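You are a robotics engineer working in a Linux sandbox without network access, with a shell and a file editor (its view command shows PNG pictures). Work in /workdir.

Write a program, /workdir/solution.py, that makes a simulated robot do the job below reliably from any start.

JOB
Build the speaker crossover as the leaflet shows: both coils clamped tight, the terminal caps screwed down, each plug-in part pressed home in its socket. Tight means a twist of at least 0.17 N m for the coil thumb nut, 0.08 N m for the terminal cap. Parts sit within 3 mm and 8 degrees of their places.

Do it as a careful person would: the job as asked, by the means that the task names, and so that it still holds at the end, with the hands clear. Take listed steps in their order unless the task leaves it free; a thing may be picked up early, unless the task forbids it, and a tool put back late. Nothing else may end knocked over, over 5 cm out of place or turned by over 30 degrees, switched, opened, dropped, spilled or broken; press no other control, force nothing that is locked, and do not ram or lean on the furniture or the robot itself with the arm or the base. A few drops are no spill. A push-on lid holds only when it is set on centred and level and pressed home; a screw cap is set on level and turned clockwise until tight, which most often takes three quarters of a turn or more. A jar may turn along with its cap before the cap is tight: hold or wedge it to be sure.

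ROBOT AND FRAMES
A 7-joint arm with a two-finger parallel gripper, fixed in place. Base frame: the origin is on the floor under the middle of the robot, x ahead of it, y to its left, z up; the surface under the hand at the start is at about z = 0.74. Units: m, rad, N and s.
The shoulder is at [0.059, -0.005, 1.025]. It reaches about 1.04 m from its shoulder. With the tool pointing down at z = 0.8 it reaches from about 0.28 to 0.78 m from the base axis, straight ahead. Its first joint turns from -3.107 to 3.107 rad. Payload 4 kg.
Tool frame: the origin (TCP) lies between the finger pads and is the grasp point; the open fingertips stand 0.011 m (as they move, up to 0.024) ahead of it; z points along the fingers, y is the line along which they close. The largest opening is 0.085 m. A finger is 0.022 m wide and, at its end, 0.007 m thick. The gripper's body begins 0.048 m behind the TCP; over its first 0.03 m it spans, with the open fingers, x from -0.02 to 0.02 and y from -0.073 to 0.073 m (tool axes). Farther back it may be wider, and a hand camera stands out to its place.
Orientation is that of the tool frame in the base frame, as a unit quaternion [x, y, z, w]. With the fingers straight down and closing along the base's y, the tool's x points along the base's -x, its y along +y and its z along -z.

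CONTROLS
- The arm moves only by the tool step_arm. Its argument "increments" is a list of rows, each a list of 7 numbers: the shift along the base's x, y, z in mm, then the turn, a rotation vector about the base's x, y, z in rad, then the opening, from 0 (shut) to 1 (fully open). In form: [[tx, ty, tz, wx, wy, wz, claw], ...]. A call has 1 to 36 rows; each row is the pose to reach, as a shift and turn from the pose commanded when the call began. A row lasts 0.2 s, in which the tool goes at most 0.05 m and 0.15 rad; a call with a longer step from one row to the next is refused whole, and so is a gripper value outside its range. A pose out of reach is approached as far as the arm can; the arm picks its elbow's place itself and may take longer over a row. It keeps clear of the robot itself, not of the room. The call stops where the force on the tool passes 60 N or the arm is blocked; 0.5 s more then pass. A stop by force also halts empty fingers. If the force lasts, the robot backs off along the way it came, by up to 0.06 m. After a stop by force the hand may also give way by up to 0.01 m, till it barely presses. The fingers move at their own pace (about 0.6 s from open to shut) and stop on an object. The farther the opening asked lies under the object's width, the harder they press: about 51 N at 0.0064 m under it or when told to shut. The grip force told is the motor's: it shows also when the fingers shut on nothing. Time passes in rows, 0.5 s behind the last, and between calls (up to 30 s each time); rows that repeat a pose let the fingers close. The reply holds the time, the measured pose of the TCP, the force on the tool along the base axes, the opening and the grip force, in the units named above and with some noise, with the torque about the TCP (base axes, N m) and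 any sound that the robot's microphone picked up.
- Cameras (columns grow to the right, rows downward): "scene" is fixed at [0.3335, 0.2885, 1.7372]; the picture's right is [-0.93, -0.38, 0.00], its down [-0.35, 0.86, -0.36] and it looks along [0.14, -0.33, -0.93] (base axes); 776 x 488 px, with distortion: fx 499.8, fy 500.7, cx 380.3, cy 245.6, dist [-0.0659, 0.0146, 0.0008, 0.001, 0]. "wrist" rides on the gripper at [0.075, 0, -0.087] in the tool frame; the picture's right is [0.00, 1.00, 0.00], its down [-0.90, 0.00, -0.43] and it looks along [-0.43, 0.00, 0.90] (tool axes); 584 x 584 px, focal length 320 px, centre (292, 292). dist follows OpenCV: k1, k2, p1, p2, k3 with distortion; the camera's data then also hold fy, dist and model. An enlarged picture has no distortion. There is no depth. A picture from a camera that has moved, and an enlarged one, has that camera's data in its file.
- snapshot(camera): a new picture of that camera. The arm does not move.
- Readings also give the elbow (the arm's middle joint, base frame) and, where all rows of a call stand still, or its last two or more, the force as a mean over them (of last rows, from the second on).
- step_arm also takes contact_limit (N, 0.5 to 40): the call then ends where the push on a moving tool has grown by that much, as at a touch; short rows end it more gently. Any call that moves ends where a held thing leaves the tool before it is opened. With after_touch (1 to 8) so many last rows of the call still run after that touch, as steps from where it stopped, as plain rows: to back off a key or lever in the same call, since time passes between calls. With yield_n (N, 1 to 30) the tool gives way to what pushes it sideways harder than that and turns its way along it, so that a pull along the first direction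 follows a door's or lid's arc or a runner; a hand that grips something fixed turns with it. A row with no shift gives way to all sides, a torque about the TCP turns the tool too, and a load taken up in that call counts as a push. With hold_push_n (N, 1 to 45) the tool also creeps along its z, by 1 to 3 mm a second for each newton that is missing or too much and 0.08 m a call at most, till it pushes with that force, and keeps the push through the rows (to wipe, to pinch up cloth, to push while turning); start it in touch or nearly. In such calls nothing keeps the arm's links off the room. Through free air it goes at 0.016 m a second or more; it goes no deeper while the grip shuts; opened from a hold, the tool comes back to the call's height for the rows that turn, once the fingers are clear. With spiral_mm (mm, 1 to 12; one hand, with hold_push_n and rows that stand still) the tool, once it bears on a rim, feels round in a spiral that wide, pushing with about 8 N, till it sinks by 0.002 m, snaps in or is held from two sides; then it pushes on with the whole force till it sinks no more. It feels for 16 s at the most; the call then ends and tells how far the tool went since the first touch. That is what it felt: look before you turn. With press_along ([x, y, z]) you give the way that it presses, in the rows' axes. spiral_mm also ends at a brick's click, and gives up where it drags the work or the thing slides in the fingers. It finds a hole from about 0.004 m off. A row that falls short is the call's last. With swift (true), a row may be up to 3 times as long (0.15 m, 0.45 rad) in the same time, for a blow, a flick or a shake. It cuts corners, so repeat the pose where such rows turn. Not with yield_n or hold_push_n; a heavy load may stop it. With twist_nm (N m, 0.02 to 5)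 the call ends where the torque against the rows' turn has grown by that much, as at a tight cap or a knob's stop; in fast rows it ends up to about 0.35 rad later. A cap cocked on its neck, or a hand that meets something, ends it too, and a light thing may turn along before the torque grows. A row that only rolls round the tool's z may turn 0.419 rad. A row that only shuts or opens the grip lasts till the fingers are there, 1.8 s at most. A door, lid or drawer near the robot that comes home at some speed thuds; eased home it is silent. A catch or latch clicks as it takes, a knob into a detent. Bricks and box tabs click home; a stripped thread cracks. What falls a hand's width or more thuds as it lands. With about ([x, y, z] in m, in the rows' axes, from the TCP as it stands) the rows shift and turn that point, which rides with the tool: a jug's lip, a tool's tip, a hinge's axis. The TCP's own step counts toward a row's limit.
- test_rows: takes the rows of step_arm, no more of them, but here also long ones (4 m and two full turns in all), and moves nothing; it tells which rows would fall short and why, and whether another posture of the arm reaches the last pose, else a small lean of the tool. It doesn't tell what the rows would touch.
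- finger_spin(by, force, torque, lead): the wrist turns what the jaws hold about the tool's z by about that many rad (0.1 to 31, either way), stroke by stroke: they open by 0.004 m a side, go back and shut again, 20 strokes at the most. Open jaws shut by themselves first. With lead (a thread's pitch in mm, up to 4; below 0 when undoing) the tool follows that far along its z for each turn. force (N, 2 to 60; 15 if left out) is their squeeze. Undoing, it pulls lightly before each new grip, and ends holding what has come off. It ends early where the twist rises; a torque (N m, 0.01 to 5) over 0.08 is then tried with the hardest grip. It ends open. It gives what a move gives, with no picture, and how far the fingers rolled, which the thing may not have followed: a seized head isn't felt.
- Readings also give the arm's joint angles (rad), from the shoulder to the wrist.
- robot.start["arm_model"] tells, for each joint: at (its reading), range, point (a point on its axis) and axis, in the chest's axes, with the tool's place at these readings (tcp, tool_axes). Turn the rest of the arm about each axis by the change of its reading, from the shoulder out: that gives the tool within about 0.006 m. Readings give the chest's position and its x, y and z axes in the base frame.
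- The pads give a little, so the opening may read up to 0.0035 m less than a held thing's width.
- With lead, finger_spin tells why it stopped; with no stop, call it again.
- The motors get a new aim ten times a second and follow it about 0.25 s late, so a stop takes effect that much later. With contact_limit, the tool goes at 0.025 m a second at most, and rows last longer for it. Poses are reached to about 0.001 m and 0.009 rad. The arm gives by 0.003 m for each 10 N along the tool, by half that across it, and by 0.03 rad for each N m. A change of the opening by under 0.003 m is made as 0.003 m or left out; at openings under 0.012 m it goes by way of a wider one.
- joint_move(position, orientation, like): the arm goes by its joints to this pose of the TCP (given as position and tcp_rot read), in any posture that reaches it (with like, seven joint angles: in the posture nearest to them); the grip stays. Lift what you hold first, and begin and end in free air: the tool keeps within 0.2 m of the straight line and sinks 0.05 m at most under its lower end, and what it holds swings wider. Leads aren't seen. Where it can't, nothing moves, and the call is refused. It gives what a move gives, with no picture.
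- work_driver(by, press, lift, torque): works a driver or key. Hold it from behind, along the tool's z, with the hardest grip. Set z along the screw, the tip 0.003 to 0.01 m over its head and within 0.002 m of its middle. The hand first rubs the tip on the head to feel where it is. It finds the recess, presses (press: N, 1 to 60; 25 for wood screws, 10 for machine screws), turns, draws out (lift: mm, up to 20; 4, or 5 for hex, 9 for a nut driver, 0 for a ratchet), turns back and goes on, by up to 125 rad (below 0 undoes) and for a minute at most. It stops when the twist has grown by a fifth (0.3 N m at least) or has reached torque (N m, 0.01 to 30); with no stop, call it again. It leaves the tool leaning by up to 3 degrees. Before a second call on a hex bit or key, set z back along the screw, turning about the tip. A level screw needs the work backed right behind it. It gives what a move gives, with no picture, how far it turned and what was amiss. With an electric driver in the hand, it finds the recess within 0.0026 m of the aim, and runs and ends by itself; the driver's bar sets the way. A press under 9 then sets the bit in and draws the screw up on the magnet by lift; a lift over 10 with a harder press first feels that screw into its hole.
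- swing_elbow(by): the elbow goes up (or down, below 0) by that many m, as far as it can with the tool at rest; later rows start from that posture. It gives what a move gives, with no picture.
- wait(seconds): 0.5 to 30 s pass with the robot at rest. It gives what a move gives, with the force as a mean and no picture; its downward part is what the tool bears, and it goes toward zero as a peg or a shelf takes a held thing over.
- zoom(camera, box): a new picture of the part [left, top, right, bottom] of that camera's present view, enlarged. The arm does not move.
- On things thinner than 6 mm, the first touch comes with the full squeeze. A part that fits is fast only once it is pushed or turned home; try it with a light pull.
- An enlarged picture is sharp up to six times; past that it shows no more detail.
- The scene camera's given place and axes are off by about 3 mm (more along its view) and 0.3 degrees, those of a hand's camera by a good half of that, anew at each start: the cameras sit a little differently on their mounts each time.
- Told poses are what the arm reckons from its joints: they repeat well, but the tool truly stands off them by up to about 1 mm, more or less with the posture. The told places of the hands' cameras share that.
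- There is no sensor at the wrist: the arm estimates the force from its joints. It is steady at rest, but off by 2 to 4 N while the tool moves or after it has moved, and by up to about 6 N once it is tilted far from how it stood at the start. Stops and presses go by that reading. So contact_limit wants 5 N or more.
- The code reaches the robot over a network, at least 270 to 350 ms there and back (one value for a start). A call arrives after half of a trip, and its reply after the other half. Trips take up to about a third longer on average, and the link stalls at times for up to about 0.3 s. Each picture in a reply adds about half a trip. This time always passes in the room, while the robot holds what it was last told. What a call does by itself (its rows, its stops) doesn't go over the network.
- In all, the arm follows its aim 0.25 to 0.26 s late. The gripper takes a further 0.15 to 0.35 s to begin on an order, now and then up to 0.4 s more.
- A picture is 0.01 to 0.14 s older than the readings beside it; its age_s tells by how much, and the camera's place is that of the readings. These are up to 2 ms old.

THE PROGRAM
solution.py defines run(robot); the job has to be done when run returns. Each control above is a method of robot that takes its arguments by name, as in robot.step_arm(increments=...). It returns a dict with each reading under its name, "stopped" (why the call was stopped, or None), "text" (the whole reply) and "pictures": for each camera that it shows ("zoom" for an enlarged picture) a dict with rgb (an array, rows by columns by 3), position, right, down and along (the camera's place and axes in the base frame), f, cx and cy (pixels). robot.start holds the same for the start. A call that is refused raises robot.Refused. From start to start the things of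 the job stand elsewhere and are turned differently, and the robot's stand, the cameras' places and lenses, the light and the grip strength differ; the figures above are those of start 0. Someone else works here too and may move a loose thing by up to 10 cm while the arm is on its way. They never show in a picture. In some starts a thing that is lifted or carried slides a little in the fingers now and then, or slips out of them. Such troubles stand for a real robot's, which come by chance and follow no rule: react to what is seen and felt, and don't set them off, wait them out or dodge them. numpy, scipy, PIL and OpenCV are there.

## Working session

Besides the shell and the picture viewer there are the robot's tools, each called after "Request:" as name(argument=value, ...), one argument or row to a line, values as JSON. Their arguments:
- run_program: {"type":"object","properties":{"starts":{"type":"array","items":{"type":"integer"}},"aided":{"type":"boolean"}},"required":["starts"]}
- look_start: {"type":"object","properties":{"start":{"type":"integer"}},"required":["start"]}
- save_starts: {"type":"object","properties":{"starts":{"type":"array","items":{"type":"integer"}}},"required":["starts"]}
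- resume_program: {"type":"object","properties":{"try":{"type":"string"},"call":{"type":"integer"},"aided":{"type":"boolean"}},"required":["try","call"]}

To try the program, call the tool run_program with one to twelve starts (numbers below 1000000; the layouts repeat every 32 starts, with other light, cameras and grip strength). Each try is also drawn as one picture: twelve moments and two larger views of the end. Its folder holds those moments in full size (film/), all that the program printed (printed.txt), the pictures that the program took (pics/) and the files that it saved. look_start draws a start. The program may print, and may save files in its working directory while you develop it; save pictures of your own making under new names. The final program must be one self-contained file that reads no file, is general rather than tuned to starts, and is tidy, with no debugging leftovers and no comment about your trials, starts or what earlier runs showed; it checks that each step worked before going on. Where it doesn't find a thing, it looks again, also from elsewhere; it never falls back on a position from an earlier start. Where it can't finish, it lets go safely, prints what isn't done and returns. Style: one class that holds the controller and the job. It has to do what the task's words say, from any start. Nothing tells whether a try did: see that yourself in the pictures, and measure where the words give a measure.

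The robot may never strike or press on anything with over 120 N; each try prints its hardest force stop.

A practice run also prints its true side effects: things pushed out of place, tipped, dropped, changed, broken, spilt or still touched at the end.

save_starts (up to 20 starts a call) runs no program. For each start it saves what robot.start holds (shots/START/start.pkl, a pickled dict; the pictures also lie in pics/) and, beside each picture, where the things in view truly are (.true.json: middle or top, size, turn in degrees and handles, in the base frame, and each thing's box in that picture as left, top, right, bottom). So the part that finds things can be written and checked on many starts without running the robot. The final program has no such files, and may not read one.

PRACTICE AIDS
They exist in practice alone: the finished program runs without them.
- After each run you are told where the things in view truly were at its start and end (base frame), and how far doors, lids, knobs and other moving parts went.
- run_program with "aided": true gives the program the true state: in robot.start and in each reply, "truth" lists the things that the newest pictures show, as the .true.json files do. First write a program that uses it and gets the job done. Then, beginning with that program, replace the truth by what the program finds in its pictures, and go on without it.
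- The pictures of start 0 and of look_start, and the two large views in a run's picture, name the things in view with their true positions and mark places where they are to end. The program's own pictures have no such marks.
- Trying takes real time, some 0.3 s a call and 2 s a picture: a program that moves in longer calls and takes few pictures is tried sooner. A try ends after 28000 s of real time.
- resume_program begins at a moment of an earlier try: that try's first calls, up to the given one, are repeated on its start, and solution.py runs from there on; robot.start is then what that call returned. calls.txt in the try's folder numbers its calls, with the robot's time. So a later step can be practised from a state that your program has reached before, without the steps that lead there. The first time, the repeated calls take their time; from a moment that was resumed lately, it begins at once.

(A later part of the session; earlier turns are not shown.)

Request:
run_program(
  starts=[0,3,7,9,11,15],
  aided=true,
)

```text
start 0: the program ran to its end; ended at 1962 s after 953 calls; force stops 0; side effects: none; picture: runs/020_start0/film.png
truly, at the start (base frame, m): large copper coil middle [0.635, 0.247, 0.762], turned 157.0 degrees; coil clamp disc middle [0.572, 0.323, 0.753], turned 9.0 degrees; small copper coil middle [0.701, 0.129, 0.757], turned 11.0 degrees; coil clamp disc middle [0.365, 0.123, 0.753], turned -20.0 degrees; coil thumb nut middle [0.422, 0.158, 0.755], turned 3.0 degrees; coil thumb nut middle [0.432, 0.276, 0.755], turned 4.0 degrees; terminal cap middle [0.395, -0.113, 0.758], turned -135.0 degrees; terminal cap middle [0.543, 0.217, 0.758], turned 73.0 degrees; bass capacitor middle [0.703, -0.096, 0.753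], turned -16.0 degrees; midrange capacitor middle [0.66, -0.217, 0.749], turned 9.0 degrees; film capacitor middle [0.604, -0.188, 0.756], turned -99.0 degrees; cement resistor middle [0.389, -0.367, 0.745], turned -118.0 degrees; cement resistor middle [0.316, -0.161, 0.754], turned 3.0 degrees; speaker relay middle [0.338, -0.28, 0.758], turned -121.0 degrees; speaker fuse middle [0.483, -0.324, 0.754], turned 65.0 degrees; grey job board middle [0.5, 0.0, 0.749], turned -98.0 degrees
truly, at the end (base frame, m): large copper coil middle [0.598, 0.067, 0.774], turned 149.0 degrees; coil clamp disc middle [0.598, 0.067, 0.791], turned -6.0 degrees; small copper coil middle [0.587, -0.004, 0.772], turned -39.0 degrees; coil clamp disc middle [0.587, -0.004, 0.787], turned -27.0 degrees; coil thumb nut middle [0.459, 0.19, 0.76], turned -24.0 degrees; coil thumb nut middle [0.597, 0.067, 0.801], turned -32.0 degrees; terminal cap middle [0.395, -0.113, 0.758], turned -135.0 degrees; terminal cap middle [0.543, 0.217, 0.758], turned 73.0 degrees; bass capacitor middle [0.701, -0.094, 0.753], turned -41.0 degrees; midrange capacitor middle [0.66, -0.217, 0.749], turned 9.0 degrees; film capacitor middle [0.604, -0.188, 0.756], turned -99.0 degrees; cement resistor middle [0.389, -0.367, 0.745], turned -118.0 degrees; speaker relay middle [0.337, -0.279, 0.758], turned -121.0 degrees; speaker fuse middle [0.483, -0.324, 0.754], turned 65.0 degrees; crossover board middle [0.555, -0.007, 0.777], turned -98.0 degrees; grey job board middle [0.5, 0.0, 0.749], turned -98.0 degrees
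small coil: the arm was stopped on its way
small coil: the arm was stopped on its way
small coil's thumb nut: it stands -4.9 mm off its height
small coil's thumb nut: it stands -5.3 mm off its height
small coil's thumb nut: it stands -4.3 mm off its height
small coil's thumb nut: it stands -5.1 mm off its height
small coil's thumb nut: it stands -4.7 mm off its height
small coil's thumb nut: it stands -5.2 mm off its height
small coil's thumb nut: it stands -4.9 mm off its height
small coil's thumb nut: it cannot be turned the right way
small coil's thumb nut: it cannot be turned the right way
small coil's thumb nut: it cannot be turned the right way
Not done: small coil's thumb nut, red terminal cap, black terminal cap, white resistor, grey resistor, relay, fuse, film capacitor, midrange capacitor, bass capacitor

start 3: the program ran to its end; ended at 3337 s after 1757 calls; force stops 0; side effects: none; picture: runs/020_start3/film.png
truly, at the start (base frame, m): large copper coil middle [0.682, 0.38, 0.762], turned -120.0 degrees; coil clamp disc middle [0.501, 0.451, 0.753], turned 90.0 degrees; small copper coil middle [0.769, 0.347, 0.755], turned -37.0 degrees; coil clamp disc middle [0.391, 0.367, 0.744], turned 120.0 degrees; coil thumb nut middle [0.587, 0.364, 0.755], turned -85.0 degrees; coil thumb nut middle [0.441, 0.459, 0.755], turned -173.0 degrees; terminal cap middle [0.501, 0.249, 0.758], turned 178.0 degrees; terminal cap middle [0.459, 0.273, 0.758], turned 70.0 degrees; bass capacitor middle [0.759, 0.017, 0.753], turned -131.0 degrees; midrange capacitor middle [0.663, -0.068, 0.758], turned -1.0 degrees; film capacitor middle [0.678, -0.129, 0.756], turned 169.0 degrees; cement resistor middle [0.449, -0.104, 0.767], turned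 63.0 degrees; cement resistor middle [0.452, -0.18, 0.754], turned 168.0 degrees; speaker relay middle [0.383, 0.054, 0.755], turned 82.0 degrees; speaker fuse middle [0.439, 0.147, 0.754], turned 122.0 degrees; grey job board middle [0.551, 0.13, 0.749], turned -97.0 degrees
truly, at the end (base frame, m): large copper coil middle [0.647, 0.198, 0.774], turned -116.0 degrees; coil clamp disc middle [0.647, 0.197, 0.791], turned 59.0 degrees; small copper coil middle [0.637, 0.127, 0.772], turned -22.0 degrees; coil clamp disc middle [0.638, 0.127, 0.787], turned 89.0 degrees; coil thumb nut middle [0.638, 0.127, 0.797], turned -54.0 degrees; coil thumb nut middle [0.647, 0.198, 0.801], turned -102.0 degrees; terminal cap middle [0.64, 0.066, 0.778], turned 161.0 degrees; terminal cap middle [0.634, 0.02, 0.778], turned 56.0 degrees; bass capacitor middle [0.759, 0.017, 0.753], turned -131.0 degrees; midrange capacitor middle [0.663, -0.067, 0.758], turned -1.0 degrees; film capacitor middle [0.678, -0.129, 0.756], turned 169.0 degrees; cement resistor middle [0.583, 0.077, 0.778], turned 83.0 degrees; cement resistor middle [0.545, 0.082, 0.778], turned -97.0 degrees; speaker relay middle [0.578, 0.034, 0.779], turned 83.0 degrees; speaker fuse middle [0.549, 0.04, 0.774], turned -146.0 degrees; crossover board middle [0.605, 0.123, 0.777], turned -97.0 degrees
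large coil: it cannot be turned the right way
large coil: the fingers met something
large coil: the fingers met something
small coil: the fingers met something
small coil: the fingers met something
small coil: the fingers met something
large coil's thumb nut: it stands -4.9 mm off its height
large coil's thumb nut: it stands -5.9 mm off its height
large coil's thumb nut: it stands -4.9 mm off its height
large coil's thumb nut: it cannot be turned the right way
large coil's thumb nut: it cannot be turned the right way
small coil's thumb nut: the fingers met something
small coil's thumb nut: it cannot be turned the right way
small coil's thumb nut: it cannot be turned the right way
small coil's thumb nut: it cannot be turned the right way
small coil's thumb nut: it cannot be turned the right way
small coil's thumb nut: it cannot be turned the right way
fuse: it stands -5.8 mm off its height
fuse: it was not found
fuse: it was not found
fuse: it is not where it was seen
fuse: it is not where it was seen
fuse: it was not found
fuse: it was not found
fuse: it is not where it was seen
fuse: it was not found
fuse: it was not found
Not done: fuse, film capacitor, midrange capacitor, bass capacitor

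start 7: the program ran to its end; ended at 1396 s after 749 calls; force stops 0; side effects: none; picture: runs/020_start7/film.png
truly, at the start (base frame, m): large copper coil middle [0.595, 0.414, 0.762], turned 134.0 degrees; coil clamp disc middle [0.469, 0.546, 0.752], turned 83.0 degrees; small copper coil middle [0.628, 0.291, 0.758], turned -66.0 degrees; coil clamp disc middle [0.403, 0.124, 0.753], turned -63.0 degrees; coil thumb nut middle [0.565, 0.527, 0.755], turned 177.0 degrees; coil thumb nut middle [0.37, 0.312, 0.755], turned -128.0 degrees; terminal cap middle [0.323, 0.308, 0.758], turned 87.0 degrees; terminal cap middle [0.542, -0.093, 0.758], turned -125.0 degrees; bass capacitor middle [0.663, 0.188, 0.752], turned 26.0 degrees; midrange capacitor middle [0.65, -0.014, 0.758], turned -14.0 degrees; film capacitor middle [0.628, 0.059, 0.756], turned 13.0 degrees; cement resistor middle [0.315, 0.235, 0.754], turned 24.0 degrees; cement resistor middle [0.399, 0.232, 0.754], turned -71.0 degrees; speaker relay middle [0.525, 0.02, 0.755], turned 149.0 degrees; speaker fuse middle [0.477, -0.121, 0.754], turned -163.0 degrees; crossover board middle [0.52, 0.197, 0.777], turned -80.0 degrees
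truly, at the end (base frame, m): large copper coil middle [0.537, 0.282, 0.774], turned 112.0 degrees; coil clamp disc middle [0.537, 0.28, 0.791], turned 69.0 degrees; small copper coil middle [0.55, 0.21, 0.772], turned -54.0 degrees; coil clamp disc middle [0.55, 0.211, 0.787], turned -66.0 degrees; coil thumb nut middle [0.536, 0.42, 0.76], turned 145.0 degrees; coil thumb nut middle [0.435, 0.466, 0.76], turned 103.0 degrees; terminal cap middle [0.323, 0.308, 0.758], turned 87.0 degrees; terminal cap middle [0.542, -0.093, 0.758], turned -125.0 degrees; bass capacitor middle [0.663, 0.188, 0.752], turned 26.0 degrees; midrange capacitor middle [0.651, -0.015, 0.758], turned -14.0 degrees; film capacitor middle [0.628, 0.059, 0.756], turned 13.0 degrees; cement resistor middle [0.315, 0.235, 0.754], turned 24.0 degrees; cement resistor middle [0.399, 0.232, 0.754], turned -71.0 degrees; speaker fuse middle [0.477, -0.121, 0.754], turned -163.0 degrees; crossover leaflet middle [0.783, 0.348, 0.873], turned -75.0 degrees; crossover board middle [0.52, 0.197, 0.777], turned -80.0 degrees
large coil's thumb nut: the fingers met something
large coil's thumb nut: the fingers met something
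large coil's thumb nut: it stands -4.8 mm off its height
large coil's thumb nut: it stands -4.9 mm off its height
large coil's thumb nut: it stands -5.6 mm off its height
large coil's thumb nut: it stands -4.7 mm off its height
large coil's thumb nut: it stands -5.6 mm off its height
large coil's thumb nut: it cannot be turned the right way
large coil's thumb nut: it cannot be turned the right way
large coil's thumb nut: it cannot be turned the right way
Not done: large coil's thumb nut, small coil's thumb nut, red terminal cap, black terminal cap, white resistor, grey resistor, relay, fuse, film capacitor, midrange capacitor, bass capacitor

start 9: the program ran to its end; ended at 3441 s after 1649 calls; force stops 0; side effects: none; picture: runs/020_start9/film.png
truly, at the start (base frame, m): large copper coil middle [0.796, 0.349, 0.762], turned 177.0 degrees; coil clamp disc middle [0.524, 0.257, 0.753], turned -86.0 degrees; small copper coil middle [0.735, 0.234, 0.76], turned 59.0 degrees; coil clamp disc middle [0.463, 0.187, 0.753], turned 173.0 degrees; coil thumb nut middle [0.79, 0.415, 0.75], turned -5.0 degrees; coil thumb nut middle [0.47, 0.027, 0.755], turned -87.0 degrees; terminal cap middle [0.634, 0.242, 0.758], turned 22.0 degrees; terminal cap middle [0.457, 0.304, 0.758], turned 86.0 degrees; bass capacitor middle [0.68, -0.114, 0.762], turned 59.0 degrees; midrange capacitor middle [0.555, -0.139, 0.758], turned 138.0 degrees; film capacitor middle [0.628, -0.229, 0.756], turned 118.0 degrees; cement resistor middle [0.475, 0.235, 0.754], turned -134.0 degrees; cement resistor middle [0.394, -0.143, 0.754], turned 159.0 degrees; speaker relay middle [0.398, -0.081, 0.755], turned -88.0 degrees; speaker fuse middle [0.49, -0.263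, 0.749], turned -131.0 degrees; grey job board middle [0.581, 0.094, 0.749], turned -102.0 degrees
truly, at the end (base frame, m): large copper coil middle [0.682, 0.155, 0.774], turned 176.0 degrees; coil clamp disc middle [0.683, 0.154, 0.791], turned -88.0 degrees; small copper coil middle [0.668, 0.084, 0.772], turned 42.0 degrees; coil clamp disc middle [0.669, 0.084, 0.787], turned 159.0 degrees; coil thumb nut middle [0.668, 0.084, 0.797], turned -54.0 degrees; coil thumb nut middle [0.683, 0.155, 0.801], turned -84.0 degrees; terminal cap middle [0.666, 0.024, 0.778], turned -10.0 degrees; terminal cap middle [0.656, -0.021, 0.778], turned 52.0 degrees; bass capacitor middle [0.68, -0.114, 0.762], turned 59.0 degrees; midrange capacitor middle [0.555, -0.139, 0.758], turned 138.0 degrees; film capacitor middle [0.628, -0.229, 0.756], turned 118.0 degrees; cement resistor middle [0.61, 0.039, 0.778], turned 78.0 degrees; cement resistor middle [0.573, 0.048, 0.779], turned 78.0 degrees; speaker relay middle [0.601, -0.004, 0.779], turned 78.0 degrees; speaker fuse middle [0.577, -0.004, 0.771], turned 174.0 degrees; grey job board middle [0.581, 0.094, 0.749], turned -102.0 degrees
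large coil: the fingers met something
large coil: the fingers met something
large coil: the fingers met something
large coil: the fingers met something
large coil: the fingers met something
large coil: the fingers met something
large coil: the fingers met something
large coil: the fingers met something
large coil: the fingers met something
small coil: the fingers met something
small coil's thumb nut: it cannot be turned the right way
small coil's thumb nut: it cannot be turned the right way
small coil's thumb nut: it cannot be turned the right way
small coil's thumb nut: it cannot be turned the right way
small coil's thumb nut: it cannot be turned the right way
small coil's thumb nut: it cannot be turned the right way
fuse: it stands -5.1 mm off its height
fuse: it stands -4.6 mm off its height
fuse: it slipped out of the fingers
fuse: it stands -5.2 mm off its height
fuse: it stands -5.2 mm off its height
fuse: it slipped out of the fingers
fuse: it stands -5.4 mm off its height
fuse: it is not where it was seen
fuse: it is not where it was seen
fuse: it slipped out of the fingers
Not done: fuse, film capacitor, midrange capacitor, bass capacitor

start 11: the program ran to its end; ended at 2044 s after 931 calls; force stops 0; side effects: none; picture: runs/020_start11/film.png
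truly, at the start (base frame, m): large copper coil middle [0.6, 0.45, 0.76], turned 39.0 degrees; coil clamp disc middle [0.284, 0.15, 0.749], turned 145.0 degrees; small copper coil middle [0.462, 0.436, 0.76], turned -108.0 degrees; coil clamp disc middle [0.517, 0.511, 0.752], turned -142.0 degrees; coil thumb nut middle [0.413, 0.498, 0.75], turned 120.0 degrees; coil thumb nut middle [0.362, 0.242, 0.755], turned -110.0 degrees; terminal cap middle [0.244, 0.336, 0.749], turned -81.0 degrees; terminal cap middle [0.291, 0.246, 0.758], turned -123.0 degrees; bass capacitor middle [0.71, 0.096, 0.752], turned -178.0 degrees; midrange capacitor middle [0.659, 0.01, 0.758], turned 44.0 degrees; film capacitor middle [0.685, -0.132, 0.756], turned -164.0 degrees; cement resistor middle [0.398, 0.197, 0.754], turned -167.0 degrees; cement resistor middle [0.45, -0.04, 0.754], turned -105.0 degrees; speaker relay middle [0.536, -0.231, 0.746], turned 174.0 degrees; speaker fuse middle [0.639, -0.213, 0.745], turned -81.0 degrees; green signal lead middle [0.685, -0.283, 0.742]
truly, at the end (base frame, m): large copper coil middle [0.542, 0.238, 0.774], turned 45.0 degrees; coil clamp disc middle [0.554, 0.167, 0.787], turned 132.0 degrees; small copper coil middle [0.554, 0.168, 0.772], turned -137.0 degrees; coil clamp disc middle [0.541, 0.238, 0.791], turned -175.0 degrees; coil thumb nut middle [0.542, 0.239, 0.801], turned -34.0 degrees; coil thumb nut middle [0.554, 0.168, 0.797], turned 75.0 degrees; terminal cap middle [0.244, 0.336, 0.749], turned -81.0 degrees; terminal cap middle [0.291, 0.247, 0.758], turned -123.0 degrees; bass capacitor middle [0.71, 0.096, 0.752], turned -178.0 degrees; midrange capacitor middle [0.659, 0.01, 0.758], turned 44.0 degrees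; film capacitor middle [0.685, -0.132, 0.756], turned -164.0 degrees; cement resistor middle [0.398, 0.197, 0.754], turned -167.0 degrees; cement resistor middle [0.45, -0.04, 0.754], turned -105.0 degrees; speaker relay middle [0.536, -0.231, 0.746], turned 174.0 degrees; speaker fuse middle [0.671, -0.216, 0.745], turned -93.0 degrees; green signal lead middle [0.685, -0.283, 0.742]
large coil: it slipped out of the fingers
small coil: it slipped out of the fingers
large coil's thumb nut: it stands -4.9 mm off its height
large coil's thumb nut: the arm was stopped on its way
large coil's thumb nut: it stands -4.9 mm off its height
large coil's thumb nut: it stands -5.0 mm off its height
large coil's thumb nut: it cannot be turned the right way
large coil's thumb nut: the arm was stopped on its way
red terminal cap: the fingers missed it
red terminal cap: the fingers met something
red terminal cap: the fingers missed it
red terminal cap: the fingers met something
red terminal cap: the fingers missed it
red terminal cap: the fingers met something
red terminal cap: the fingers met something
red terminal cap: the fingers missed it
red terminal cap: the fingers met something
red terminal cap: the fingers missed it
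Not done: red terminal cap, black terminal cap, white resistor, grey resistor, relay, fuse, film capacitor, midrange capacitor, bass capacitor

start 15: the program ran to its end; ended at 2177 s after 1002 calls; force stops 1, the hardest at 60 N; side effects: none; picture: runs/020_start15/film.png
truly, at the start (base frame, m): large copper coil middle [0.745, 0.181, 0.76], turned 48.0 degrees; coil clamp disc middle [0.634, 0.333, 0.753], turned 25.0 degrees; small copper coil middle [0.742, 0.098, 0.751], turned 77.0 degrees; coil clamp disc middle [0.438, 0.319, 0.753], turned -151.0 degrees; coil thumb nut middle [0.459, 0.191, 0.755], turned 10.0 degrees; coil thumb nut middle [0.414, 0.078, 0.755], turned 90.0 degrees; terminal cap middle [0.466, 0.15, 0.758], turned 158.0 degrees; terminal cap middle [0.399, -0.038, 0.758], turned 138.0 degrees; bass capacitor middle [0.721, -0.263, 0.753], turned 34.0 degrees; midrange capacitor middle [0.522, -0.241, 0.758], turned -30.0 degrees; film capacitor middle [0.609, -0.174, 0.756], turned -102.0 degrees; cement resistor middle [0.48, 0.061, 0.754], turned -74.0 degrees; cement resistor middle [0.426, -0.122, 0.754], turned 179.0 degrees; speaker relay middle [0.353, -0.05, 0.755], turned -53.0 degrees; speaker fuse middle [0.396, -0.082, 0.754], turned -101.0 degrees; grey job board middle [0.528, 0.003, 0.749], turned -102.0 degrees
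truly, at the end (base frame, m): large copper coil middle [0.629, 0.065, 0.774], turned 48.0 degrees; coil clamp disc middle [0.629, 0.064, 0.791], turned 8.0 degrees; small copper coil middle [0.615, -0.006, 0.772], turned 63.0 degrees; coil clamp disc middle [0.615, -0.007, 0.787], turned 164.0 degrees; coil thumb nut middle [0.629, 0.064, 0.801], turned -156.0 degrees; coil thumb nut middle [0.615, -0.007, 0.797], turned 36.0 degrees; terminal cap middle [0.613, -0.067, 0.778], turned 140.0 degrees; terminal cap middle [0.603, -0.112, 0.778], turned 140.0 degrees; bass capacitor middle [0.721, -0.263, 0.753], turned 34.0 degrees; midrange capacitor middle [0.522, -0.241, 0.758], turned -12.0 degrees; film capacitor middle [0.609, -0.174, 0.756], turned -102.0 degrees; cement resistor middle [0.557, -0.052, 0.778], turned -102.0 degrees; cement resistor middle [0.519, -0.044, 0.778], turned -102.0 degrees; speaker relay middle [0.548, -0.095, 0.778], turned -102.0 degrees; speaker fuse middle [0.397, -0.082, 0.754], turned -101.0 degrees; crossover board middle [0.582, -0.008, 0.777], turned -102.0 degrees
large coil: the fingers met something
large coil: the fingers met something
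large coil's thumb nut: it stands -4.8 mm off its height
black terminal cap: the fingers missed it
black terminal cap: the fingers missed it
black terminal cap: the fingers missed it
black terminal cap: it is not where it was seen
white resistor: it stands 6.9 mm off its height
fuse: it is not where it was seen
fuse: it is not where it was seen
fuse: it was not found
fuse: it is not where it was seen
fuse: it was not found
fuse: it was not found
fuse: it is not where it was seen
fuse: it was not found
fuse: it was not found
fuse: it was not found
Not done: fuse, film capacitor, midrange capacitor, bass capacitor
```

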